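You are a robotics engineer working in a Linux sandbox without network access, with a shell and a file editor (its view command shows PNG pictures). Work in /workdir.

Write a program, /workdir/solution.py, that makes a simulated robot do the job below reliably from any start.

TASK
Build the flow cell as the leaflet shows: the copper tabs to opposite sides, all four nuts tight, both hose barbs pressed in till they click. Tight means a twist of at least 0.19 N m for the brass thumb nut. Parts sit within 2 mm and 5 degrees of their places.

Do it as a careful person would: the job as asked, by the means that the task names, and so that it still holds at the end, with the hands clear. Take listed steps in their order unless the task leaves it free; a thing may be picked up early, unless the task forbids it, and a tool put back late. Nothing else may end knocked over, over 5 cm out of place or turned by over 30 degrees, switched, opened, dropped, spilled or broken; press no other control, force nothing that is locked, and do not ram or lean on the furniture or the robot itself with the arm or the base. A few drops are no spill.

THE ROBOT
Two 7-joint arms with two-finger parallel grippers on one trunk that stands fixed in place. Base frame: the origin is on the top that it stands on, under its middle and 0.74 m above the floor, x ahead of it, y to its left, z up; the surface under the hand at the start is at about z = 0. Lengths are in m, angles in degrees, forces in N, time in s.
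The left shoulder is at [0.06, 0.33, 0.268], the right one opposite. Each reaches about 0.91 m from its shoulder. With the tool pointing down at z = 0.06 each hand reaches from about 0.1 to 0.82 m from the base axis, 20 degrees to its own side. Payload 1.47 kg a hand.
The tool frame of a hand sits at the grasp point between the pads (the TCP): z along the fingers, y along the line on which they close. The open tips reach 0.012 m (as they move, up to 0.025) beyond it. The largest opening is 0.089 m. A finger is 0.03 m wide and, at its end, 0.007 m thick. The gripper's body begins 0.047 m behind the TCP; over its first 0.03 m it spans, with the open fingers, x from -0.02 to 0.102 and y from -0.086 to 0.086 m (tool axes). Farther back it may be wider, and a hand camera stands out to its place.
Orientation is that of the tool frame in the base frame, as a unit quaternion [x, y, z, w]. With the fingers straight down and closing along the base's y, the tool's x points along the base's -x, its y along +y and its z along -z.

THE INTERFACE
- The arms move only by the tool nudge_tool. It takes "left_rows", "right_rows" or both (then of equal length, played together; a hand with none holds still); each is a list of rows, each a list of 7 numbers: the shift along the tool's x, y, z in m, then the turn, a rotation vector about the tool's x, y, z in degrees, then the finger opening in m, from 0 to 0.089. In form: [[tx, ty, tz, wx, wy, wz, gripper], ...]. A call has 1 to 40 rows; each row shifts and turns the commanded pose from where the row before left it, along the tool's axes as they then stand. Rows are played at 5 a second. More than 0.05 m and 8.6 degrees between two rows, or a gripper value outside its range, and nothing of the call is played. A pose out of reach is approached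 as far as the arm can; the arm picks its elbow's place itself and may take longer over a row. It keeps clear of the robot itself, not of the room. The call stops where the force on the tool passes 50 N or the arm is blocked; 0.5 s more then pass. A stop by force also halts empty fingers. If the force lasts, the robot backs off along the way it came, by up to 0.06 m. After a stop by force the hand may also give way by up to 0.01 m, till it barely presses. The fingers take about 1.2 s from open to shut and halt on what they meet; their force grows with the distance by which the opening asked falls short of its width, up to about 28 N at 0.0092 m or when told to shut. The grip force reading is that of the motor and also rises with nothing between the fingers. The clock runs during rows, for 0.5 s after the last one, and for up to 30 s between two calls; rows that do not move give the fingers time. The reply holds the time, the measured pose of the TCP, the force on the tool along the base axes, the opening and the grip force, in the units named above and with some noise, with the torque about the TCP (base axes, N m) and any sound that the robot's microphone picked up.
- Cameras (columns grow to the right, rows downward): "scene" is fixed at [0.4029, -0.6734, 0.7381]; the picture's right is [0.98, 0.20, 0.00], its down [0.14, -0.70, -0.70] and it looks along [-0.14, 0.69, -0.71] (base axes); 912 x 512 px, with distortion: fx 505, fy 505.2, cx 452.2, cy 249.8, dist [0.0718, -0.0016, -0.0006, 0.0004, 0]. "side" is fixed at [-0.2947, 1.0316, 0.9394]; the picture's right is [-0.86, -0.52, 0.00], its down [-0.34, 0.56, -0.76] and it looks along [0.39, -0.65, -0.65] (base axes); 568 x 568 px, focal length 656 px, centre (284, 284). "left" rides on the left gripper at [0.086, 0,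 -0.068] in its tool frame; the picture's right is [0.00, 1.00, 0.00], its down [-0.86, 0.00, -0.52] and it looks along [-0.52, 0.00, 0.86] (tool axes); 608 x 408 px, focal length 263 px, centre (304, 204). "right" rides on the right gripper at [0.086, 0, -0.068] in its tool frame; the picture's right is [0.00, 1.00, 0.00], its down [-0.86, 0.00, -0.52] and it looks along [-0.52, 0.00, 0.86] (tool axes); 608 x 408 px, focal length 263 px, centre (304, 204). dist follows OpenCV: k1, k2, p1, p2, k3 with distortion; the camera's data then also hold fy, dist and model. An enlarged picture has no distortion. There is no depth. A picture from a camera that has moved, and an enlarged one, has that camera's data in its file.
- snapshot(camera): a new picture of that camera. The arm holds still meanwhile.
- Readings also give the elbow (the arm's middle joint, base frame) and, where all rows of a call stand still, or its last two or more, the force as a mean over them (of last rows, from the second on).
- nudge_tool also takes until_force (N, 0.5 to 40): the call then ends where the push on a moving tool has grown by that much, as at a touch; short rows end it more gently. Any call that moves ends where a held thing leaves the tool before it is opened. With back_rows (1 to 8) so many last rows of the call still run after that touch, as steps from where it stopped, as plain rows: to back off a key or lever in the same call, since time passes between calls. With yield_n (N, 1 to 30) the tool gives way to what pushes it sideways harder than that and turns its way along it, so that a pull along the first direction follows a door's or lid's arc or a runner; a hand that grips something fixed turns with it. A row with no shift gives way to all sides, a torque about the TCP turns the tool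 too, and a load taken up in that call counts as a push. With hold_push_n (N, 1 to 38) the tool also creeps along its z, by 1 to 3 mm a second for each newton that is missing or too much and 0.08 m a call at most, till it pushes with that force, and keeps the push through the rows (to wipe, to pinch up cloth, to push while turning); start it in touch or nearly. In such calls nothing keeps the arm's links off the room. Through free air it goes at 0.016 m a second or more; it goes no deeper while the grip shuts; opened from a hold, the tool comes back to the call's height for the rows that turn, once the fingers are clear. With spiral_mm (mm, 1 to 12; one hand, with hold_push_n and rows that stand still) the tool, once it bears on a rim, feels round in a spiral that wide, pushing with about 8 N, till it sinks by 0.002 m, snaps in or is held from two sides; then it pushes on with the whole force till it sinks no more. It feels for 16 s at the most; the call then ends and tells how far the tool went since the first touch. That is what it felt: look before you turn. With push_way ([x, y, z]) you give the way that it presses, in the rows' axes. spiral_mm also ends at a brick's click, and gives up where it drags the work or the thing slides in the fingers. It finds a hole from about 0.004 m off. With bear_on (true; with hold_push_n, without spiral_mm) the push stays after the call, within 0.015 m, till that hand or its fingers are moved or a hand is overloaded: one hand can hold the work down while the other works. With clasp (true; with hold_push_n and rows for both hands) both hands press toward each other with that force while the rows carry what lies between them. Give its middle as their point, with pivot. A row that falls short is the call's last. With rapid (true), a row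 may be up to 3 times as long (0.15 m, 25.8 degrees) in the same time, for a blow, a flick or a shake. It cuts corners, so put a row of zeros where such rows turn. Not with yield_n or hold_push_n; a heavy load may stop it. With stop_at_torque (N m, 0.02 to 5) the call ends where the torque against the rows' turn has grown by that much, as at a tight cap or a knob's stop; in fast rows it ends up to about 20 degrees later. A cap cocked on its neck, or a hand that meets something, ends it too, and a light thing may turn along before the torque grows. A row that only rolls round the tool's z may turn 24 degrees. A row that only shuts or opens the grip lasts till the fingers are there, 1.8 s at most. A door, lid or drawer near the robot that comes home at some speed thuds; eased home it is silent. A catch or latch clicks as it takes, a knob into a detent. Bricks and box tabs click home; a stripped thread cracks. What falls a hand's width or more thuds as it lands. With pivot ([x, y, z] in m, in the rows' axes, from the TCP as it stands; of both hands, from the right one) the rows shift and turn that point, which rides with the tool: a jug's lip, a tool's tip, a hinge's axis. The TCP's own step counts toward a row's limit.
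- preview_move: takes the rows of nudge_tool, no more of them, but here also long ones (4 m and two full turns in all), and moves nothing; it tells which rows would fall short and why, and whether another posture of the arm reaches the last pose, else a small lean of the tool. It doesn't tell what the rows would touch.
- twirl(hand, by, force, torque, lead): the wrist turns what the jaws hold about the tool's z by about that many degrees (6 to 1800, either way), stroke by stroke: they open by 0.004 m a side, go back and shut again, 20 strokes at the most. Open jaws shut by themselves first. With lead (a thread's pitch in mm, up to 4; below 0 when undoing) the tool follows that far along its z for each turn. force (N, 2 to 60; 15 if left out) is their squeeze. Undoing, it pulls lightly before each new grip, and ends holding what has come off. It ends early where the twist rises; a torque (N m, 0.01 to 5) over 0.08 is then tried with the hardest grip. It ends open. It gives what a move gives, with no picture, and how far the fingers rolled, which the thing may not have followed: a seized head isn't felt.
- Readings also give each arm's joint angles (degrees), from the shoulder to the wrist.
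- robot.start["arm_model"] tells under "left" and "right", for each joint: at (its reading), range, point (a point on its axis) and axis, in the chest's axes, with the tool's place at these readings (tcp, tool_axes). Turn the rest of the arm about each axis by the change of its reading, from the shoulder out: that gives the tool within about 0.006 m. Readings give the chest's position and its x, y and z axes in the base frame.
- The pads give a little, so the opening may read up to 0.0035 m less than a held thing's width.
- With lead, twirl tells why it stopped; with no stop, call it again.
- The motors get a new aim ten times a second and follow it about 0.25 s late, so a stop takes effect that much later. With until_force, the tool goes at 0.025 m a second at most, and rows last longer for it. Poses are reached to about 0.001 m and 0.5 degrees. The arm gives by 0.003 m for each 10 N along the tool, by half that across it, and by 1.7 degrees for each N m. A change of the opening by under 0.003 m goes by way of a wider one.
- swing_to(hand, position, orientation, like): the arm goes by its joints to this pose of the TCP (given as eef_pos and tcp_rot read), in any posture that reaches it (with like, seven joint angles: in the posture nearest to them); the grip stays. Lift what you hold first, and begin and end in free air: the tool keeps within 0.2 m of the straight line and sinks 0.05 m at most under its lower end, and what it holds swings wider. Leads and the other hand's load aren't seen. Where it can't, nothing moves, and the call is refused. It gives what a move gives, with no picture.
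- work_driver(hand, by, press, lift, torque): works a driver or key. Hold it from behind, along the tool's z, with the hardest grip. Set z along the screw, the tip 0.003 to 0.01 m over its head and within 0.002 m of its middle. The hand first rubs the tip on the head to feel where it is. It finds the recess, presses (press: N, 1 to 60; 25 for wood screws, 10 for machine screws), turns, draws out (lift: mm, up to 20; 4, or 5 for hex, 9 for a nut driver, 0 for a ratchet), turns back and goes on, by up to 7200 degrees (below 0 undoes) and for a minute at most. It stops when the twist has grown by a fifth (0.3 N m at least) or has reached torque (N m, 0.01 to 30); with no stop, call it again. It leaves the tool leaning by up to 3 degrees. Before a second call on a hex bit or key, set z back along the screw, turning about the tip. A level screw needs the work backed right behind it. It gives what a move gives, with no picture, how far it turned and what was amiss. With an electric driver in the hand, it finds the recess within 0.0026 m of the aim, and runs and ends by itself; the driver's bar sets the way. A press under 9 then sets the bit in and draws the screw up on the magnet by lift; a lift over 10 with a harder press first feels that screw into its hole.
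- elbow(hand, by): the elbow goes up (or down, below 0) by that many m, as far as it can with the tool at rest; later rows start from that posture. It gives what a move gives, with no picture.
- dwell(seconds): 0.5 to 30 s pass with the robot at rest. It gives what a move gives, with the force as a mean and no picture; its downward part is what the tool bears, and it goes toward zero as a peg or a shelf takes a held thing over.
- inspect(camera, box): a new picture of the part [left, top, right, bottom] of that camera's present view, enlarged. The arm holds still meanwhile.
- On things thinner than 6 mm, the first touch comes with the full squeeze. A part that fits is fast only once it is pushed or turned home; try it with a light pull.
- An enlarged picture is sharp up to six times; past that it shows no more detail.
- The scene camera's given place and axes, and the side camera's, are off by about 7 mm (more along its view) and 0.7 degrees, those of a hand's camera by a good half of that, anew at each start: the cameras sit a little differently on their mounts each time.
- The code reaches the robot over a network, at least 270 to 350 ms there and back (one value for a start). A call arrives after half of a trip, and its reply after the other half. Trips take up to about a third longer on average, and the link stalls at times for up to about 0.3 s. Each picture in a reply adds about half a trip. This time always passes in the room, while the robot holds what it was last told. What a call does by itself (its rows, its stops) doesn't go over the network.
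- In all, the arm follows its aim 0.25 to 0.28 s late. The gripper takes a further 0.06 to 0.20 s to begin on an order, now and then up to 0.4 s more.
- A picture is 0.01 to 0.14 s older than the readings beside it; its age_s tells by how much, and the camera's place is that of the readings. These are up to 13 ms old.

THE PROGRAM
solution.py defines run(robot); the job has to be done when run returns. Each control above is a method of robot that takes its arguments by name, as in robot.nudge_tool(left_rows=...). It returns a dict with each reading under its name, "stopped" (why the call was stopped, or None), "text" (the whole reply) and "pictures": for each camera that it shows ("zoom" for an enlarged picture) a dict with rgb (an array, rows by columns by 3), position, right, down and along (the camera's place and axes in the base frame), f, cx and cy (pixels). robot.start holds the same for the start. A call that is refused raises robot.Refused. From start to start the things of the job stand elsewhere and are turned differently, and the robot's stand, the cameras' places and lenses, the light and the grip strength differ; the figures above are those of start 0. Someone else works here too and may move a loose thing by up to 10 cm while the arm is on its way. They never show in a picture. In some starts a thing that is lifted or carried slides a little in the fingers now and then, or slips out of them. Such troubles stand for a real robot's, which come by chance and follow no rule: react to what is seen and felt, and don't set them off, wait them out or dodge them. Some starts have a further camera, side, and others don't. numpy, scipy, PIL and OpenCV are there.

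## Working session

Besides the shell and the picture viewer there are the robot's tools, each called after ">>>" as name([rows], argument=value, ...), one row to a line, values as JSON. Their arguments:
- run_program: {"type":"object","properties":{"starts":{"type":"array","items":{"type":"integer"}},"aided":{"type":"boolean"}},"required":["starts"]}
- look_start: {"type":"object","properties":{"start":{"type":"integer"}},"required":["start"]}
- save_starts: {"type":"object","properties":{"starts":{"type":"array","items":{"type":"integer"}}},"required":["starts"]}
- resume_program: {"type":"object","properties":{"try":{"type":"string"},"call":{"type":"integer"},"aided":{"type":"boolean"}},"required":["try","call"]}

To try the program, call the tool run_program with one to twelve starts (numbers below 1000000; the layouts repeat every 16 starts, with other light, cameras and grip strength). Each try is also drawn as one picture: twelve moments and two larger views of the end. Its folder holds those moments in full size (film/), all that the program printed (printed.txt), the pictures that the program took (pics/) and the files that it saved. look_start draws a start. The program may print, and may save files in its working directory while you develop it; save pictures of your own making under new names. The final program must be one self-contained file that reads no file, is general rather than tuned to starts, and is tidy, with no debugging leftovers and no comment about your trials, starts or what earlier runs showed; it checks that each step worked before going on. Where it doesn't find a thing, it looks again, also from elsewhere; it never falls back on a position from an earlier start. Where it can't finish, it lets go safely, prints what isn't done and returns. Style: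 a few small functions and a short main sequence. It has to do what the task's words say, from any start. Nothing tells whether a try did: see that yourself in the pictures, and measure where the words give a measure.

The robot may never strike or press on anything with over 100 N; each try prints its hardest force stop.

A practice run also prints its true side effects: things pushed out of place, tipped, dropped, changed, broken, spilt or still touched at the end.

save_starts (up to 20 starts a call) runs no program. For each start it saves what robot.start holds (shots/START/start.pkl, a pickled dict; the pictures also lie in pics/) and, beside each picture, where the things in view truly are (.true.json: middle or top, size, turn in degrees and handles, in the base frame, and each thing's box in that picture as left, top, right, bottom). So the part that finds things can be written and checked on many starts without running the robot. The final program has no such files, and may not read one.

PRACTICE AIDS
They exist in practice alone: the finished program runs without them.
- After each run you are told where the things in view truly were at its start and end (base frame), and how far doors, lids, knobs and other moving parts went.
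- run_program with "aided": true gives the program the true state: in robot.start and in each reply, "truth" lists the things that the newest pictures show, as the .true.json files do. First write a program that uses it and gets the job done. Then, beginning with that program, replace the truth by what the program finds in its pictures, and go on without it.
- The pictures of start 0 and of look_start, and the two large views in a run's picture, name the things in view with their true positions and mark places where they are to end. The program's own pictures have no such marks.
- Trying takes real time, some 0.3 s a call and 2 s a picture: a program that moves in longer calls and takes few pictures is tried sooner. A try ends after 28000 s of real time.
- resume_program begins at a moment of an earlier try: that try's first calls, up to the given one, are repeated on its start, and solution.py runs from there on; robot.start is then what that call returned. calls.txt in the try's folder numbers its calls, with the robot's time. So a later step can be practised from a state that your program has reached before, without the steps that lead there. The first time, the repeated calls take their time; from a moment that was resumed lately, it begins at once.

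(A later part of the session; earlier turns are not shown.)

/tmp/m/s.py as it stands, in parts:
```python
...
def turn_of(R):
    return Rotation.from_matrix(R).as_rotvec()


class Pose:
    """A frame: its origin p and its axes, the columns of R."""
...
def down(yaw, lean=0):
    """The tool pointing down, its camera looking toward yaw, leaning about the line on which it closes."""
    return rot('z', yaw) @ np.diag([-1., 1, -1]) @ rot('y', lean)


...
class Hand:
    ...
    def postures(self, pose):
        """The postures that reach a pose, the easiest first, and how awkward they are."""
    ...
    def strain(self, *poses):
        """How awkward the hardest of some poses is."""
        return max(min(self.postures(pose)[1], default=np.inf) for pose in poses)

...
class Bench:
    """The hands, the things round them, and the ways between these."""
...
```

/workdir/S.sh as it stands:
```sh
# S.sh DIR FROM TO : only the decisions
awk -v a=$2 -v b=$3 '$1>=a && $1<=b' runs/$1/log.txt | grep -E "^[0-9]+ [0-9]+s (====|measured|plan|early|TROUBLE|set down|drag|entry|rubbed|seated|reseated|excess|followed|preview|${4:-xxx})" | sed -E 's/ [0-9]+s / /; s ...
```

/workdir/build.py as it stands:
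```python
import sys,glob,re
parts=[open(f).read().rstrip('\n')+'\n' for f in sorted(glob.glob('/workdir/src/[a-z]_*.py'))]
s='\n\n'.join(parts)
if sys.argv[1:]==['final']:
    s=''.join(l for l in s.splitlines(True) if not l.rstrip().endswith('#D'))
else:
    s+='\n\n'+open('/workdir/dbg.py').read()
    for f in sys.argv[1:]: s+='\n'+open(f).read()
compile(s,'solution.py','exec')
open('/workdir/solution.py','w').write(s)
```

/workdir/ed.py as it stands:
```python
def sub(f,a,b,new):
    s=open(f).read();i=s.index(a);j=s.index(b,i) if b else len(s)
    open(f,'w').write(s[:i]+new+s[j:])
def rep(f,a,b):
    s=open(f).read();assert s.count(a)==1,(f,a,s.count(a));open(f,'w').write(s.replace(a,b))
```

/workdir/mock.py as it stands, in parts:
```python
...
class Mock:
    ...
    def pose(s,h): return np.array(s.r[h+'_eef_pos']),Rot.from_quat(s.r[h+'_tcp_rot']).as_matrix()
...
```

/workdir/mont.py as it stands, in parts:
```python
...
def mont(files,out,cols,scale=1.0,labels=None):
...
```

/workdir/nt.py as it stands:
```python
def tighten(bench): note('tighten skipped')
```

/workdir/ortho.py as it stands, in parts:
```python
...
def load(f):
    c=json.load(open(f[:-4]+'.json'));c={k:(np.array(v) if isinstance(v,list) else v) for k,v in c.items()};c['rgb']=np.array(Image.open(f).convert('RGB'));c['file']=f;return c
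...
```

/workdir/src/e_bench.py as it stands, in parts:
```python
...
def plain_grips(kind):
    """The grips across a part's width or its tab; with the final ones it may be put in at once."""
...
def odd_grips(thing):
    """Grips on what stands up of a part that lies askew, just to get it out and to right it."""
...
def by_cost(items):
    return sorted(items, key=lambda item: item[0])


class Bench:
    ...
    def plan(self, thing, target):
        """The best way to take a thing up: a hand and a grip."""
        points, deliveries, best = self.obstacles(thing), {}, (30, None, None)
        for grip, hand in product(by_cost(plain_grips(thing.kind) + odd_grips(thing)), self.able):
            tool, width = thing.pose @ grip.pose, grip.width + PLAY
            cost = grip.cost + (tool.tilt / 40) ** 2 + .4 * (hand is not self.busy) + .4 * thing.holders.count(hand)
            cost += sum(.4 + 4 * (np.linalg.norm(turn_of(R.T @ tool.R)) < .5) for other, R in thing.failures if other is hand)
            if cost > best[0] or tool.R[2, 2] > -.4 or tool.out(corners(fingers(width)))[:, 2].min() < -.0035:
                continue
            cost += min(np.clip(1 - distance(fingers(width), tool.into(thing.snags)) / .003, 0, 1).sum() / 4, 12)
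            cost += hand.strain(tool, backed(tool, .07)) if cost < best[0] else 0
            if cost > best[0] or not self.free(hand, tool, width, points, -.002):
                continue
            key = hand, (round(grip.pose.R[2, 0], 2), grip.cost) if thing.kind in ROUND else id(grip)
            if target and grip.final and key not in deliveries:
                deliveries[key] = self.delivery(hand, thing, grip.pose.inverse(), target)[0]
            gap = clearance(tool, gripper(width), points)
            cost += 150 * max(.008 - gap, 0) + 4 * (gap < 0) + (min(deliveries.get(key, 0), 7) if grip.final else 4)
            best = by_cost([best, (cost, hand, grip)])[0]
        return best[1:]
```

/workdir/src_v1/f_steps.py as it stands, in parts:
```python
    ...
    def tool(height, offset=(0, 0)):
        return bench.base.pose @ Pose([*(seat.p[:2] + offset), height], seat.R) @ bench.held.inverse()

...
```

```bash
cd /workdir && python3 - <<'EOF'
import json,collections
o=json.load(open('runs/028_start9/prev.json'))
def c(t):
    if 'every row is in reach' in t: return 'Y'
    if 'another posture' in t: return 'y'
    if 'body' in t: return 'b'
    return '.'
d=collections.OrderedDict()
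for h,p,lean,yaw,t,s,f in o: d.setdefault((h,tuple(p),lean),[]).append((c(t),s,f))
for k,v in d.items():
    print(k); print('   prev  ',' '.join(x[0] for x in v)); print('   free  ',' '.join('F' if x[2] else '.' for x in v)); print('   strain',' '.join('.' if x[1]>9 else '%d'%x[1] for x in v))
EOF
```

```text
('left', (0.13, 0.401), 0)
   prev   b b b b b b b b b b b b b b . . . . . . . . . b
   free   . . . . . . . . . . . . . . . . . . . . . . . .
   strain . . . . . . . . . . . . . . . . . . . . . . . .
('left', (0.13, 0.401), 15)
   prev   b b b b b b b b b b b b b b . . . . . b b b b b
   free   . . . . . . . . . . . . . . . . . . . . . . . .
   strain . . . . . . . . . . . . . . . . . . . . . . . .
('left', (0.13, 0.401), 30)
   prev   b b b b b b b b b b b b b b b b b b b b b b b b
   free   . . . . . . . . . . . . . . . . . . . . . . . .
   strain 2 2 2 2 2 2 2 . . . . . . . . . . . . . . . . .
('left', (0.13, 0.401), 45)
   prev   b b Y Y Y Y b b b b b b b b b b b b b b b b b b
   free   . . F F F . . . . . . . . . . . . . . . . . . .
   strain 2 2 2 2 2 2 2 2 2 1 . . . . . . . . . . . 1 2 2
('left', (0.13, 0.401), -15)
   prev   b b b b b b b b b b b b b b . . . . . . . . . b
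   free   . . . . . . . . . . . . . F F F F F . . . . . .
   strain . . . . . . . . . . . . . . . . . . . . . . . .
('left', (0.13, 0.401), -30)
   prev   b b b b b b b b b b b b b b y y y y . . . . . b
   free   . . . . . . . . . . . . F F F F F F F . . . . .
   strain . . . . . . . . . . . . 2 2 2 2 2 2 2 . . . . .
('left', (0.15, 0.25), 0)
   prev   b b b b b b b b b b b b b b . . . . . b b b b b
   free   . . . . . . . F F F F F F . . . . . . . . . . .
   strain . . . . . . . . . . . . . . . . . . . . . . . .
('left', (0.15, 0.25), 15)
   prev   b b b b b b b b b b b b b b b b b b b b b b b b
   free   . . . . . . . . . . . . . . . . . . . . . . . .
   strain . . . . . . . . . . . . . . . . . . . . . . . .
('left', (0.15, 0.25), 30)
   prev   b b b b b b b b b b b b b b b b b b Y Y Y Y Y Y
   free   . . . . . . . . . . . . . . . . . . . . . . . .
   strain 2 1 3 . . . . . . . . . . . . . . 1 1 2 2 2 2 2
('left', (0.15, 0.25), 45)
   prev   Y b b b b b b b b b b b b b b b b b Y Y Y Y Y Y
   free   F . F . . . . . . . . . . . . . . . F F F F F F
   strain 1 2 1 1 2 . . . . . . . . . . 1 1 2 2 1 1 1 1 1
('left', (0.15, 0.25), -15)
   prev   b b b b b b b y Y Y Y Y b b . . . . . . b b b b
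   free   . . . . . . F F F F F F F . . . . . . . . . . .
   strain . . . . . . . . . . . . . . . . . . . . . . . .
('left', (0.15, 0.25), -30)
   prev   b b b b b b Y Y Y Y Y Y b b . . . . . . b b b b
   free   . . . . . . F F F F F F F F . . . . . . . . . .
   strain . . . . . 2 2 2 2 2 2 2 2 2 3 . . . . . . . . .
('right', (0.13, 0.401), 0)
   prev   b b . . . . . . . b b b
   free   . . . . . . . . . . . .
   strain . . . . . . . . . . . .
('right', (0.13, 0.401), 20)
   prev   . . . . . . . . . b b .
   free   . . . . . . . . . . . .
   strain . . . . . . . 0 0 0 0 1
('right', (0.13, 0.401), -20)
   prev   b b . b . . . . . b b b
   free   . . . . . . . . . . . .
   strain . 0 0 1 0 1 . . . . . .
('right', (0.16, 0.25), 0)
   prev   b b . . . . . . . b b b
   free   . . . . . . . . . . . .
   strain 0 0 0 0 0 0 0 0 0 0 0 0
('right', (0.16, 0.25), 20)
   prev   y b . . . . . . . y b b
   free   . . . . . . . . . . . .
   strain 0 0 0 1 0 0 0 0 0 0 0 0
('right', (0.16, 0.25), -20)
   prev   b b . Y Y Y Y b b b b b
   free   . . . . . . . . . . . .
   strain 0 0 0 0 0 0 0 0 0 0 0 0
```

```bash
cd /workdir && python3 - <<'EOF'
from ed import *
rep('src/e_bench.py',"""            cost += sum(.4 + 4 * (np.linalg.norm(turn_of(R.T @ tool.R)) < .5) for other, R in thing.failures if other is hand)""",
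"""            cost += sum(.4 + 5 * np.exp(-8 * np.sum(turn_of(R.T @ tool.R) ** 2)) for other, R in thing.failures if other is hand)""")
rep('src/e_bench.py',"""        for grip, hand in product(by_cost(plain_grips(thing.kind) + odd_grips(thing)), self.able):""",
"""        grips = plain_grips(thing.kind) + (odd_grips(thing) if thing.pose.R[2, 2] < .996 else [])
        for grip, hand in product(by_cost(grips), self.able):""")
EOF
W=170 sh S.sh 027_start33 0 330 | grep -v excess | head -120
```

```text
91 measured [[(371 539 16 y173 t0) 0.963 graphite]]
91 plan left 0.000 (0 0 26 y180 t0) 0.052 True (371 539 42 y-6 t0)
97 early 0.836
100 set down 1.279 (420 389 27 y-90 t0)
115 measured [[(287 477 7 y111 t17) 0.985 graphite]]
115 plan left 0.720 (-12 0 26 y180 t0) 0.052 True (298 468 32 y-68 t17)
120 early 17.484
120 TROUBLE uncovering the parts the fingers meet something beside it
130 measured [[(285 476 7 y108 t17) 0.965 graphite]]
130 plan left 2.940 (27 -0 29 y-0 t15) 0.052 True (285 505 35 y104 t22)
136 early 4.602
136 TROUBLE uncovering the parts the fingers meet something beside it
146 measured [[(285 475 7 y108 t17) 0.961 graphite]]
146 plan left 4.380 (-51 0 29 y-0 t15) 0.052 False (310 429 35 y113 t23)
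151 early 15.064
151 TROUBLE uncovering the parts the fingers meet something beside it
161 measured [[(285 476 7 y108 t17) 0.979 graphite]]
161 drag left (284 480 47 y18 t0) [-20.   34   0. ]
166 TROUBLE uncovering the parts no hand gets at it where it lies
176 measured [[(280 494 1 y108 t0) 0.955 graphite]]
220 ==== collector (307 647 13 y18 t0)
233 measured [[(306 649 13 y18 t0) 0.959 collector]]
233 plan left 0.000 (0 0 20 y-0 t0) 0.052 True (306 649 33 y18 t0)
239 early -0.481
249 entry (-0 0 63 y-0 t0)
251 seated (-0 -0 21 y-0 t0) False
255 ==== graphite (417 385 0 y90 t0)
263 measured [[(419 388 -0 y90 t0) 0.995 graphite]]
263 plan left 0.000 (0 0 26 y180 t0) 0.052 True (419 388 25 y-90 t0)
269 early 0.964
276 TROUBLE it slipped out of the fingers
287 followed (309 279 -0 y90 t0) [[(309 279 -0 y90 t0) 0.450] [(309 279 -0 y90 t0) 0.800] [(309 279 -0 y90 t0) 0.800] [(309 279 -0 y90 t0) 0.800] [(309 279 -0 y90 t0) 0.8
287 ==== graphite (310 278 35 y90 t0)
302 measured [[(260 280 17 y89 t12) 0.789 graphite]]
302 plan left 3.720 (9 -0 30 y-0 t30) 0.052 True (254 289 47 y96 t32)
305 preview left hand(row 6: the arm would meet the robot's body; short by 0.057 m and 0 degrees; another posture of the arm reaches the last pose)
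315 early 0.249
325 entry (-0 0 64 y179 t0)
327 seated (-0 -0 22 y179 t0) False
```

View /workdir/runs/027_start33/film.png

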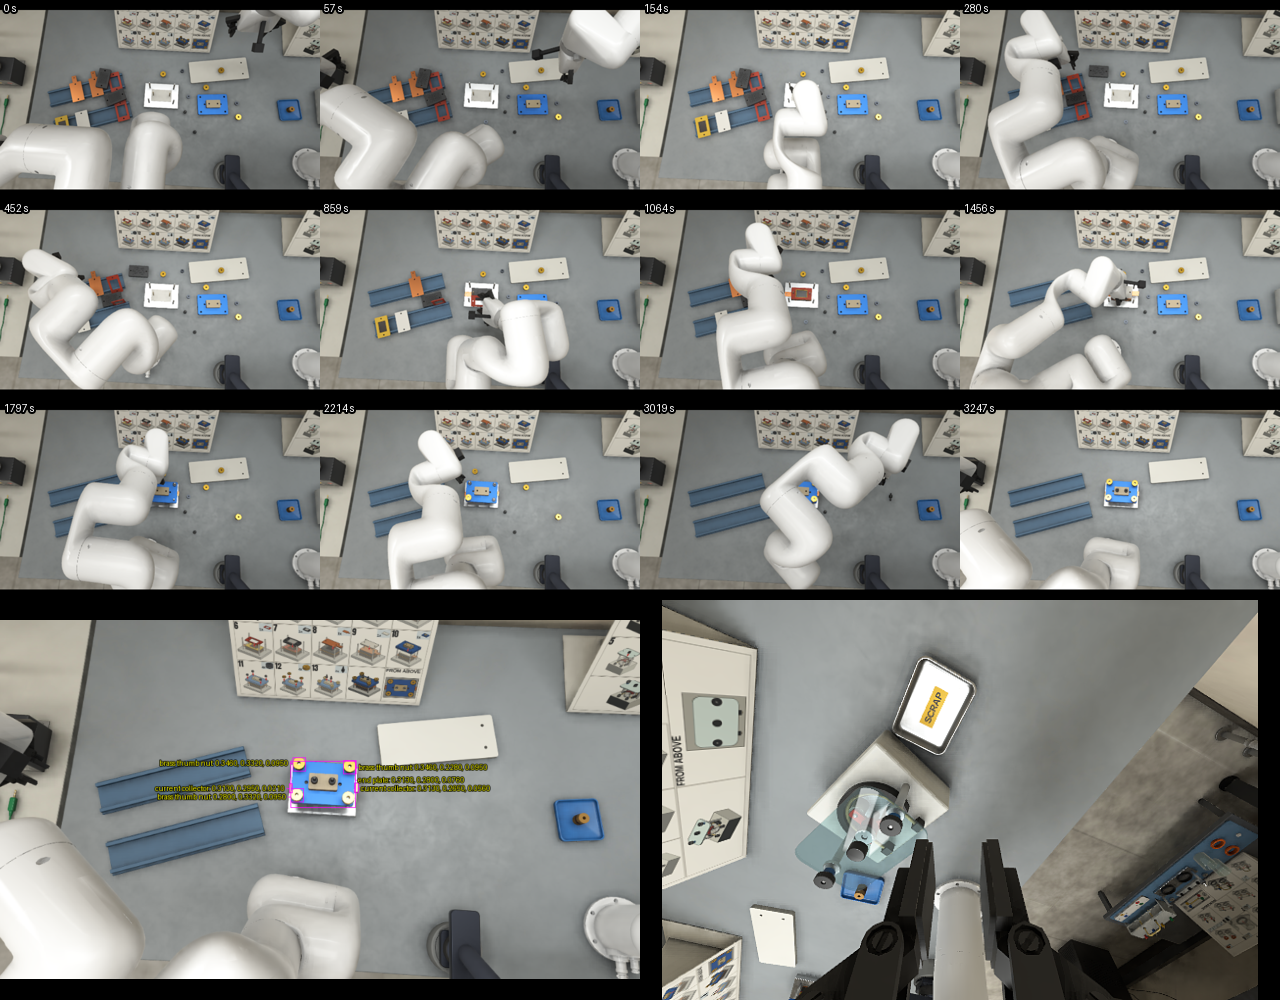

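```bash
cd /workdir && ls runs/027_start33/pics | grep -v json | wc -l; ls runs/027_start33/pics | grep -v json | head -20; ls runs/027_start33/film; cat mont.py; grep -n "stopped" runs/027_start33/log.txt | grep -v "FORCE" | cut -c1-260 | head -20
```

```text
423
000_left.png
000_right.png
000_scene.png
000_side.png
008_left.png
011_left.png
015_left.png
018_left.png
022_left.png
026_left.png
029_left.png
033_left.png
040_right.png
043_right.png
047_right.png
051_right.png
054_right.png
058_right.png
062_zoom.png
070_zoom.png
00_0s.png
01_57s.png
02_154s.png
03_280s.png
04_452s.png
05_859s.png
06_1064s.png
07_1456s.png
08_1797s.png
09_2214s.png
10_3019s.png
11_3247s.png
import sys, numpy as np
from PIL import Image, ImageDraw
def mont(files,out,cols,scale=1.0,labels=None):
    ims=[Image.open(f).convert('RGB') if isinstance(f,str) else Image.fromarray(f) for f in files]
    w=int(max(i.width for i in ims)*scale);h=int(max(i.height for i in ims)*scale)
    rows=(len(ims)+cols-1)//cols
    M=Image.new('RGB',(w*cols,h*rows))
    for k,i in enumerate(ims):
        i=i.resize((int(i.width*scale),int(i.height*scale)),Image.LANCZOS)
        d=ImageDraw.Draw(i); d.text((3,3),str(labels[k] if labels else (files[k][-40:] if isinstance(files[k],str) else k)),fill=(255,255,0))
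        M.paste(i,((k%cols)*w,(k//cols)*h))
    M.save(out)
if __name__=='__main__':
    mont(sys.argv[4:],sys.argv[1],int(sys.argv[2]),float(sys.argv[3]))
235:276 519s     l nudge 5 {'until_force': 6} (310.8 278.3 117.2 y-89.7 t0.2) F [0. 0. 0.] w40.5/0 J [-16 -39 31 166 24 51 -96] {'stopped': 'stopped in row 4 (left hand): the held thing left the tool', 'stopped in row 4 (left hand)': 'the held thing left the t
341:377 730s     l nudge 12  (311.5 282.7 138.0 y90.4 t30.0) F [-0.7 -0.2  0.6] w41.0/0 J [-18 -33 6 164 37 62 55] {'stopped': 'stopped in row 1 (left hand): the held thing left the tool', 'stopped in row 1 (left hand)': 'the held thing left the tool; the comm
369:410 796s     l nudge 2  (261.3 274.7 52.5 y108.4 t44.7) F [-1.3  0.3  1.2] w40.9/0 J  {'stopped': 'stopped in row 2 (left hand): the held thing left the tool', 'stopped in row 2 (left hand)': 'the held thing left the tool; the commanded pose is now the mea
627:652 1231s     l nudge 6  (300.3 431.5 33.5 y18.2 t0.2) F [0.3 0.  0.2] w61.9/0 J [-15 -14 -9 171 -6 23 -1] {'stopped': 'stopped in row 3 (left hand): the held thing left the tool', 'stopped in row 3 (left hand)': 'the held thing left the tool; the commande
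686:705 1321s     l nudge 18  (313.2 285.3 135.8 y-87.9 t0.1) F [0.2 0.6 0.7] w40.8/0 J [32 -40 -24 165 -19 54 -63] {'stopped': 'stopped in row 18 (left hand): the held thing left the tool', 'stopped in row 18 (left hand)': 'the held thing left the tool; the c
1349:1328 2527s     l nudge 2  (327.5 -117.2 66.7 y-151.8 t22.1) F [0.1 0.1 1.5] w14.1/0 J  {'stopped': 'stopped in row 2 (left hand): the held thing left the tool', 'stopped in row 2 (left hand)': 'the held thing left the tool; the commanded pose is now the m
```

```bash
cd /workdir && P=runs/027_start33/pics; python3 mont.py v/a.png 3 .7 $P/000_right.png $P/040_right.png $P/043_right.png $P/047_right.png $P/051_right.png $P/000_scene.png; ls $P | grep -v json | grep right | tr '\n' ' '
```

```text
000_right.png 040_right.png 043_right.png 047_right.png 051_right.png 054_right.png 058_right.png 1025_right.png 1029_right.png 1055_right.png 1059_right.png 1131_right.png 1135_right.png 1139_right.png 1159_right.png 1163_right.png 1372_right.png 1376_right.png 1380_right.png 1434_right.png 1438_right.png 1467_right.png 1471_right.png 1496_right.png 1500_right.png 1521_right.png 1525_right.png 1530_right.png 1614_right.png 1618_right.png 1622_right.png 1681_right.png 1685_right.png 1712_right.png 1715_right.png 1719_right.png 1724_right.png 1728_right.png 238_right.png 241_right.png 244_right.png 248_right.png 251_right.png 254_right.png 331_right.png 341_right.png 437_right.png 441_right.png 778_right.png 782_right.png 846_right.png 850_right.png 878_right.png 882_right.png 
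```

View /workdir/v/a.png

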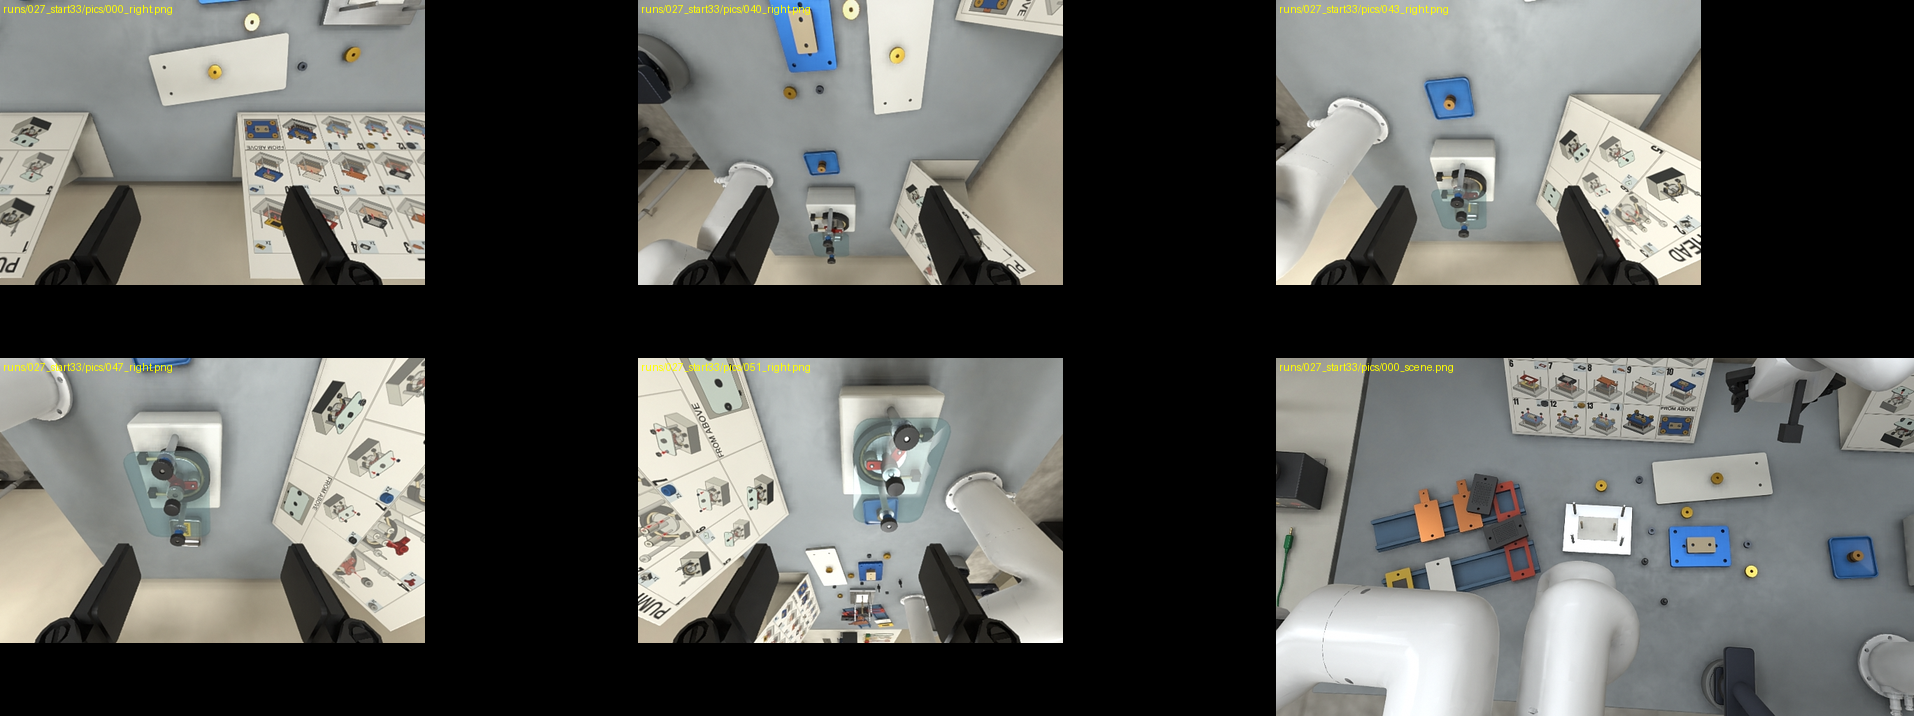

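```bash
cd /workdir && grep -E "^[0-9]+ [0-9]+s +r " runs/027_start33/log.txt | python3 -c "
import sys,re
for l in sys.stdin:
    m=re.search(r'\((\S+) (\S+) (\S+) y',l);x,y,z=map(float,m.groups())
    if y<-300 or 'swing' in l: print(l[:170].rstrip())
" | head -90
```

```text
2 8s     r nudge 34  (241.7 -719.7 346.2 y-64.8 t0.1) F [-0.1 -0.6 -0.2] w88.6/0 J [-35 -11 -27 108 -5 82 4]
37 63s     r nudge 8  (359.3 -382.6 311.8 y89.8 t10.1) F [-0.2  0.7 -1.2] w88.6/0 J [4 -36 -5 135 -13 81 -87]
40 70s     r nudge 26  (359.9 -518.1 309.6 y-90.2 t10.1) F [ 0.1 -0.6 -1.4] w88.6/0 J [-33 -19 -4 122 7 83 53]
43 74s     r nudge 9  (359.9 -317.4 308.1 y-90.1 t9.7) F [ 0.3 -0.2 -0.2] w88.6/0 J [-25 -36 15 135 18 84 74]
52 101s     r swing 0  (208.1 -24.3 247.8 y-50.1 t0.3) F [ 0.7 -0.2 -0.1] w88.6/0 J [24 -32 34 138 19 70 97]
53 103s     r swing 0  (205.5 -23.1 247.8 y-20.1 t0.0) F [-0.1 -0.1 -0.7] w88.6/0 J [56 -26 7 139 3 68 82]
67 130s     r nudge 37  (244.3 -718.9 346.0 y-65.0 t0.2) F [-0.7  0.2  0.2] w88.6/0 J [-57 -10 -7 108 -1 82 1]
210 384s     r nudge 9  (309.2 -442.4 308.2 y90.0 t9.9) F [ 0.2  0.5 -0.4] w88.6/0 J [-12 -44 -3 141 -12 81 -102]
213 391s     r nudge 26  (309.6 -578.2 309.9 y-90.2 t10.0) F [-0.9  0.1 -0.8] w88.6/0 J [-52 -19 2 121 7 85 39]
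216 395s     r nudge 9  (308.0 -377.7 309.7 y-90.1 t10.0) F [-0.5  0.5 -0.9] w88.6/0 J [-45 -45 16 138 20 91 56]
222 432s     r nudge 19  (242.4 -719.4 347.7 y-65.1 t0.3) F [0.2 0.7 0.1] w88.6/0 J [-51 -10 -12 107 -2 82 2]
296 555s     r swing 0  (215.0 -28.8 247.9 y-34.8 t0.2) F [ 0.8  0.2 -0.2] w88.6/0 J [-40 59 125 135 -44 89 139]
297 559s     r swing 0  (196.5 -19.7 247.7 y-57.5 t0.3) F [ 0.1 -0.6 -1.1] w88.6/0 J [57 -27 8 139 4 68 120]
298 561s     r swing 0  (177.9 -11.0 248.2 y-79.9 t0.2) F [0.3 0.4 0.2] w88.6/0 J [53 -27 14 139 7 68 143]
304 577s     r nudge 31  (240.3 -721.0 346.2 y-65.0 t0.0) F [-0.8  0.4  0. ] w88.6/0 J [30 -44 -64 104 -39 97 33]
399 772s     r nudge 31  (241.7 -720.8 347.1 y-64.9 t0.3) F [-0.1 -1.2  0.6] w88.6/0 J [46 -67 -56 102 -58 115 47]
719 1345s     r elbow 0 {'by': 0.2} (241.5 -720.3 346.6 y-64.9 t0.3) F [ 0.3 -1.2  0.4] w88.6/0 J  {'right hand out of reach, approached as far as the arm can': 'row 1'}
729 1375s     r nudge 40  (242.0 -717.7 349.2 y-64.9 t0.1) F [0.1 0.7 0.3] w88.6/0 J [-145 52 118 104 -45 102 38]
730 1376s     r nudge 2  (241.7 -717.6 349.2 y-64.8 t0.3) F [-0.5 -0.3 -0.6] w88.6/0 J
782 1475s     r nudge 6  (201.8 -635.5 248.6 y-64.8 t0.3) F [-0.3  0.3  0.3] w88.6/0 J [-163 66 125 134 -49 95 46]
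783 1477s     r swing 0  (281.2 -484.5 247.7 y-63.3 t0.0) F [ 0.4  1.  -0.4] w88.6/0 J [-116 97 136 141 -55 123 96]
784 1482s     r swing 0  (313.9 -237.9 247.6 y-61.6 t0.3) F [-0.5 -0.1  0.1] w88.6/0 J [19 -42 1 149 0 73 81]
785 1484s     r swing 0  (279.4 -70.6 248.3 y-60.1 t0.1) F [-0.2  0.5 -0.2] w88.6/0 J [46 -26 3 139 1 68 109]
826 1568s     r nudge 31  (241.4 -719.6 349.0 y-65.1 t0.3) F [-0.7  1.1  0.2] w88.8/0 J [80 11 -149 107 6 82 -5]
957 1808s     r nudge 6  (203.2 -637.5 248.7 y-65.1 t0.3) F [-0.2  0.  -0.6] w88.8/0 J [83 30 -153 138 14 69 -13]
958 1809s     r swing 0  (281.2 -484.4 247.8 y-63.3 t0.3) F [ 0.5 -0.9  0. ] w88.8/0 J [94 55 -143 147 30 83 -3]
959 1813s     r swing 0  (305.2 -217.5 247.7 y-61.7 t0.3) F [-0.6  0.4  0. ] w88.8/0 J [21 -42 3 149 2 73 84]
960 1815s     r swing 0  (256.5 -52.2 247.8 y-60.1 t0.3) F [ 0.9  0.4 -0.1] w88.8/0 J [52 -26 3 139 1 68 114]
1016 1918s     r nudge 32  (241.4 -721.2 345.2 y-65.0 t0.4) F [ 0.7 -0.2 -0.2] w32.7/0 J [-30 -11 -32 108 -5 82 5]
1102 2094s     r nudge 21  (241.9 -717.6 348.2 y-64.8 t0.3) F [-0.5  0.1  0.3] w88.8/0 J [-37 -11 -25 108 -4 82 4]
1315 2495s     r swing 0  (330.0 -338.2 247.8 y-61.7 t0.3) F [-0.1  0.5  0. ] w88.8/0 J [118 61 -138 146 36 88 22]
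1316 2500s     r swing 0  (271.9 -497.2 248.1 y-63.2 t0.2) F [-0.5  0.1 -0.3] w88.8/0 J [-38 -42 -1 149 0 73 25]
1317 2503s     r swing 0  (204.0 -638.1 247.4 y-64.9 t0.1) F [ 0.3 -0.1  0.2] w88.8/0 J [-63 -26 -2 139 -1 67 1]
1319 2506s     r nudge 6  (240.3 -717.6 346.6 y-65.0 t0.1) F [-0.1  0.5 -0.1] w88.8/0 J [-62 -10 -3 108 -1 82 0]
1393 2653s     r swing 0  (196.3 -17.9 248.2 y64.8 t0.3) F [ 0.5  1.  -1.2] w88.7/0 J [-53 42 132 137 -31 77 30]
1394 2656s     r swing 0  (225.3 -35.2 248.3 y62.5 t0.3) F [ 1.   0.  -0.7] w88.7/0 J [61 -27 0 139 0 68 -2]
1395 2657s     r swing 0  (255.2 -51.1 248.3 y59.9 t0.4) F [ 0.2 -0.2  0.7] w88.7/0 J [58 -26 -3 138 -1 68 -4]
1479 2815s     r nudge 34  (241.3 -720.2 345.5 y-64.9 t0.4) F [0.1 0.4 0.3] w41.4/0 J [-35 -11 -27 108 -5 82 4]
1569 3011s     r nudge 35  (241.6 -720.0 347.3 y-64.9 t0.2) F [ 0.2 -0.3 -0.2] w21.1/0 J [-49 -10 -14 107 -2 82 2]
1636 3142s     r swing 0  (207.2 -24.0 248.5 y28.0 t0.1) F [ 0.4  0.4 -0.8] w88.8/0 J [-49 48 129 136 -36 81 70]
1637 3145s     r swing 0  (228.3 -34.6 248.0 y-39.9 t0.1) F [-0.4  0.7 -0.7] w88.8/0 J [39 -28 18 139 9 68 92]
1681 3247s     r nudge 32  (241.6 -720.3 348.7 y-64.9 t0.2) F [-0.5 -0.8  0. ] w22.0/0 J [7 -22 -59 107 -19 85 16]
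```

```bash
cd /workdir && P=runs/027_start33/pics; python3 mont.py v/a.png 3 .7 $P/238_right.png $P/241_right.png $P/244_right.png $P/248_right.png runs/027_start33/film/05_859s.png runs/027_start33/film/11_3247s.png
```

```text
(no output)
```

View /workdir/v/a.png

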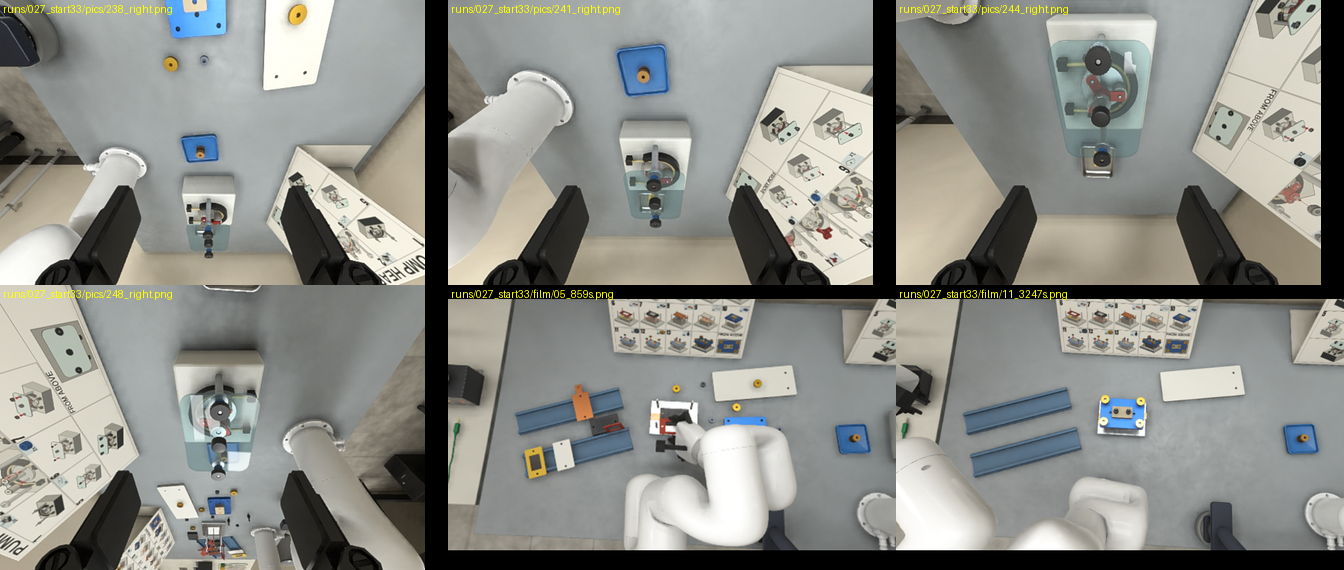

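```bash
cd /workdir && python3 - <<'EOF'
from PIL import Image
import glob,json,numpy as np
from mont import mont
fs=sorted(glob.glob('runs/027_start33/film/*.png'))[4:]
ims=[np.array(Image.open(f).convert('RGB')) for f in fs]
print(ims[0].shape)
mont([im[60:300,-160:] for im in ims],'v/a.png',8,1.0,[f[-9:] for f in fs])
def ray(n,u,v):
    c=json.load(open(f'runs/027_start33/pics/{n}_right.json'));d=np.array(c['along'])+np.array(c['right'])*(u/.7-c['cx'])/c['f']+np.array(c['down'])*(v/.7-c['cy'])/c['f']
    return np.array(c['position']),d/np.linalg.norm(d)
def tri(*rs):
    A=sum(np.eye(3)-np.outer(d,d) for p,d in rs);b=sum((np.eye(3)-np.outer(d,d))@p for p,d in rs);return np.linalg.solve(A,b).round(3)
print(tri(ray('241',654-448,184),ray('244',1098-896,61)),tri(ray('241',656-448,222),ray('244',1102-896,159)),tri(ray('241',655-448,200),ray('244',1100-896,116)))
print(tri(ray('248',219,411-285),ray('244',1102-896,159)),tri(ray('248',219,475-285),ray('244',1098-896,61)))
EOF
```

```text
(400, 640, 3)
[ 0.298 -0.405  0.168] [ 0.299 -0.548  0.166] [ 0.298 -0.479  0.153]
[ 0.3   -0.539  0.175] [ 0.299 -0.403  0.175]
```

View /workdir/v/a.png

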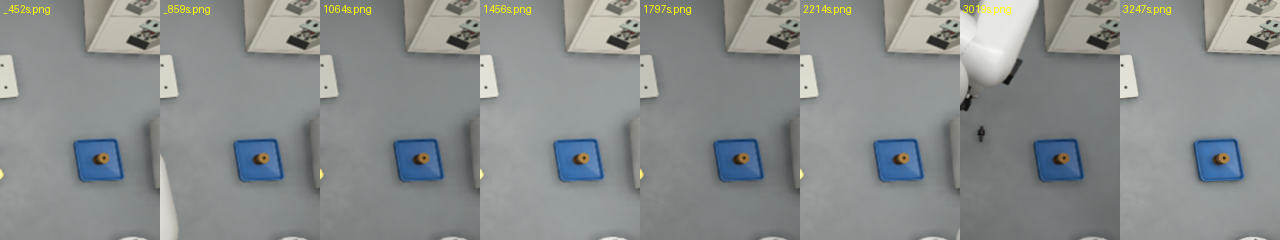

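```bash
cd /workdir && python3 build.py nt.py && python3 - <<'EOF'
from dev import *
from mock import Mock
b=Bench(Mock(0));h=b.hands[1]
for z in(.248,.30,.33,.35):
  for r in(.23,.28,.34):
    print(z,r,[round(float(h.strain(Pose(h.shoulder*[1,1,0]+[r,0,z],down(y)))),1) for y in range(0,360,45)],h.postures(Pose(h.shoulder*[1,1,0]+[r,0,z],down(180)))[0][0].round())
EOF
W=190 sh S.sh 027_start38 0 3000 | grep -v excess | grep -A150 "==== barb" | cut -c1-190 | head -110
```

```text
0.248 0.23 [0.8, 0.2, 0.2, 0.2, 0.2, 0.2, 0.2, 0.2] [  0. -52.   0. 154.   0.  78.   0.]
0.248 0.28 [0.7, 0.1, 0.1, 0.1, 0.1, 0.1, 0.1, 0.1] [  0. -39.   0. 148.   0.  72.   0.]
0.248 0.34 [0.8, 0.0, 0.0, 0.0, 0.0, 0.0, 0.0, 0.0] [  0. -26.   0. 139.   0.  68.   0.]
0.3 0.23 [0.7, 0.2, 0.2, 0.2, 0.2, 0.2, 0.2, 0.2] [  0. -51.   0. 145.   0.  86.   0.]
0.3 0.28 [0.7, 0.1, 0.1, 0.1, 0.1, 0.1, 0.1, 0.1] [  0. -40.   0. 139.   0.  81.   0.]
0.3 0.34 [0.7, 0.0, 0.0, 0.0, 0.0, 0.0, 0.0, 0.0] [  0. -27.   0. 131.   0.  76.   0.]
0.33 0.23 [0.7, 0.2, 0.2, 0.2, 0.2, 0.2, 0.2, 0.2] [  0. -49.   0. 139.   0.  90.   0.]
0.33 0.28 [0.7, 0.1, 0.1, 0.1, 0.1, 0.1, 0.1, 0.1] [  0. -39.   0. 134.   0.  85.   0.]
0.33 0.34 [0.7, 0.0, 0.0, 0.0, 0.0, 0.0, 0.0, 0.0] [  0. -27.   0. 126.   0.  81.   0.]
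0.35 0.23 [0.6, 0.2, 0.2, 0.2, 0.2, 0.2, 0.2, 0.2] [  0. -48.   0. 135.   0.  93.   0.]
0.35 0.28 [0.7, 0.1, 0.1, 0.1, 0.1, 0.1, 0.1, 0.1] [  0. -38.   0. 130.   0.  88.   0.]
0.35 0.34 [0.7, 0.0, 0.0, 0.0, 0.0, 0.0, 0.0, 0.0] [  0. -27.   0. 122.   0.  84.   0.]
859 ==== barb (467 -262 0 y0 t0)
869 measured [[(466 -263 0 y19 t0) 0.777 barb]]
869 plan right 0.000 (0 0 36 y-90 t0) 0.014 True (466 -263 36 y-70 t0)
875 early -0.652
880 TROUBLE TEST drop
891 followed (259 -20 -0 y89 t0) [[(259 -20 -0 y89 t0) 0.450] [(259 -20 -0 y89 t0) 0.696] [(259 -20 0 y89 t0) 0.696] [(259 -20 -0 y89 t0) 0.694] [(259 -20 -0 y89 t0) 0.696] [(194 -22 0 y97 t
891 ==== barb (297 -51 35 y-169 t0)
899 measured [[(405 -81 79 y-64 t29) 0.508 barb]]
903 measured [[(337 -59 6 y-156 t89) 0.675 barb]]
903 plan right 1 (-20 0 31 y-0 t83) 0.014 True (366 -46 27 y23 t7)
908 early 0.107
909 TROUBLE it has to be gripped anew
912 set down 4.405 (368 -525 38 y-150 t50)
919 ==== barb (370 -523 1 y-149 t32)
927 measured [[(351 -536 -1 y169 t11) 0.443 barb]]
931 measured [[(364 -527 7 y-149 t89) 0.819 barb]]
931 plan right 1 (-20 0 31 y-0 t83) 0.014 True (337 -543 27 y-149 t6)
936 early -0.033
937 TROUBLE it has to be gripped anew
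940 set down 3.334 (348 -525 37 y-150 t50)
946 ==== barb (350 -522 1 y-150 t33)
954 measured [[(480 -636 40 y67 t35) 0.333 barb]]
958 measured [[(311 -487 7 y38 t89) 0.849 barb]]
958 plan right 1 (-20 0 31 y-0 t83) 0.014 True (286 -507 27 y-141 t7)
963 early -0.499
964 TROUBLE it has to be gripped anew
967 set down 3.388 (347 -525 38 y-150 t50)
973 ==== barb (351 -522 2 y-150 t32)
981 measured [[(357 -568 2 y-94 t20) 0.454 barb]]
985 measured [[(360 -568 6 y-157 t89) 0.754 barb]]
985 plan right 5.006 (-22 -0 17 y0 t89) 0.014 False (344 -575 29 y-157 t0)
991 early 0.764
992 TROUBLE it has to be gripped anew
995 set down 3.376 (355 -520 28 y-150 t50)
1002 ==== barb (352 -523 1 y-149 t39)
1010 measured [[(342 -528 -0 y-108 t16) 0.273 barb]]
1014 measured [[(346 -524 7 y-149 t89) 0.743 barb]]
1014 plan right 1 (-20 0 31 y-0 t83) 0.014 True (318 -540 27 y-149 t6)
1019 early 0.780
1020 TROUBLE it has to be gripped anew
1023 set down 3.346 (348 -525 38 y-150 t50)
1029 ==== barb (352 -522 1 y-150 t33)
1037 measured [[(338 -522 0 y146 t16) 0.446 barb]]
1041 measured [[(341 -518 6 y-145 t89) 0.796 barb]]
1041 plan right 1 (-20 0 31 y-0 t83) 0.014 True (315 -536 27 y-145 t6)
1046 early 0.274
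1047 TROUBLE it has to be gripped anew
1050 set down 3.344 (348 -525 38 y-150 t50)
1056 ==== barb (350 -523 1 y-150 t33)
1064 measured [[(493 -668 8 y34 t0) 0.320 barb]]
1068 measured [[(343 -523 7 y32 t89) 0.818 barb]]
1068 plan right 1 (-20 0 31 y-0 t83) 0.014 True (316 -540 27 y-147 t7)
1073 early -0.670
1074 TROUBLE it has to be gripped anew
1077 set down 3.346 (347 -525 37 y-150 t50)
1083 ==== barb (351 -524 2 y-150 t32)
1091 measured [[(491 -665 13 y92 t8) 0.327 barb]]
1095 measured [[(311 -491 7 y39 t89) 0.784 barb]]
1095 plan right 1 (-20 0 31 y-0 t83) 0.014 True (286 -511 27 y-140 t7)
1100 early 0.283
1101 TROUBLE it has to be gripped anew
1104 set down 3.385 (348 -525 38 y-150 t50)
1110 ==== barb (351 -524 1 y-150 t32)
1118 measured [[(341 -533 0 y140 t20) 0.451 barb]]
1122 measured [[(344 -529 6 y-150 t89) 0.781 barb]]
1122 plan right 1 (-20 0 31 y-0 t83) 0.014 True (316 -545 27 y-150 t6)
1127 early -0.086
1128 TROUBLE it has to be gripped anew
1131 set down 3.347 (347 -525 38 y-150 t50)
1137 ==== barb (351 -523 1 y-149 t32)
1145 measured [[(315 -494 5 y138 t16) 0.412 barb]]
1149 measured [[(316 -492 7 y-142 t89) 0.743 barb]]
1149 plan right 1 (-20 0 31 y-0 t83) 0.014 True (291 -512 27 y-142 t6)
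1154 early -0.230
1155 TROUBLE it has to be gripped anew
1158 set down 3.379 (347 -525 38 y-150 t50)
1164 ==== barb (351 -524 1 y-150 t33)
1172 measured [[(336 -528 -0 y-93 t32) 0.451 barb]]
1176 measured [[(342 -530 7 y-155 t89) 0.766 barb]]
1176 plan right 1 (-20 0 31 y-0 t83) 0.014 True (314 -543 27 y-155 t6)
1182 early -0.161
1183 TROUBLE it has to be gripped anew
1186 set down 3.348 (347 -525 38 y-150 t50)
1192 ==== barb (350 -522 2 y-150 t33)
1200 measured [[(492 -666 10 y68 t0) 0.323 barb]]
1204 measured [[(342 -525 7 y-149 t89) 0.837 barb]]
1204 plan right 1 (-20 0 31 y-0 t83) 0.014 True (315 -541 27 y-149 t6)
1209 early -0.083
1210 TROUBLE it has to be gripped anew
1213 set down 3.347 (347 -525 38 y-150 t50)
1219 ==== barb (351 -523 1 y-149 t33)
1227 measured [[(337 -531 0 y145 t17) 0.451 barb]]
1231 measured [[(341 -526 7 y-147 t89) 0.810 barb]]
1231 plan right 1 (-20 0 31 y-0 t83) 0.014 True (314 -544 27 y-147 t6)
1236 early 0.225
1237 TROUBLE it has to be gripped anew
1240 set down 3.345 (348 -525 37 y-150 t50)
1246 ==== barb (349 -523 2 y-150 t32)
1254 measured [[(334 -524 -0 y-100 t40) 0.403 barb]]
1258 measured [[(342 -526 6 y-151 t89) 0.792 barb]]
1258 plan right 1 (-20 0 31 y-0 t83) 0.014 True (315 -541 27 y-151 t6)
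1263 early -0.447
1264 TROUBLE it has to be gripped anew
1267 set down 3.349 (347 -525 38 y-150 t50)
1273 ==== barb (350 -523 1 y-150 t32)
1281 measured [[(491 -667 10 y48 t5) 0.344 barb]]
1285 measured [[(341 -527 7 y31 t89) 0.805 barb]]
1285 plan right 1 (-20 0 31 y-0 t83) 0.014 True (314 -544 27 y-148 t7)
1290 early -0.102
1291 TROUBLE it has to be gripped anew
```

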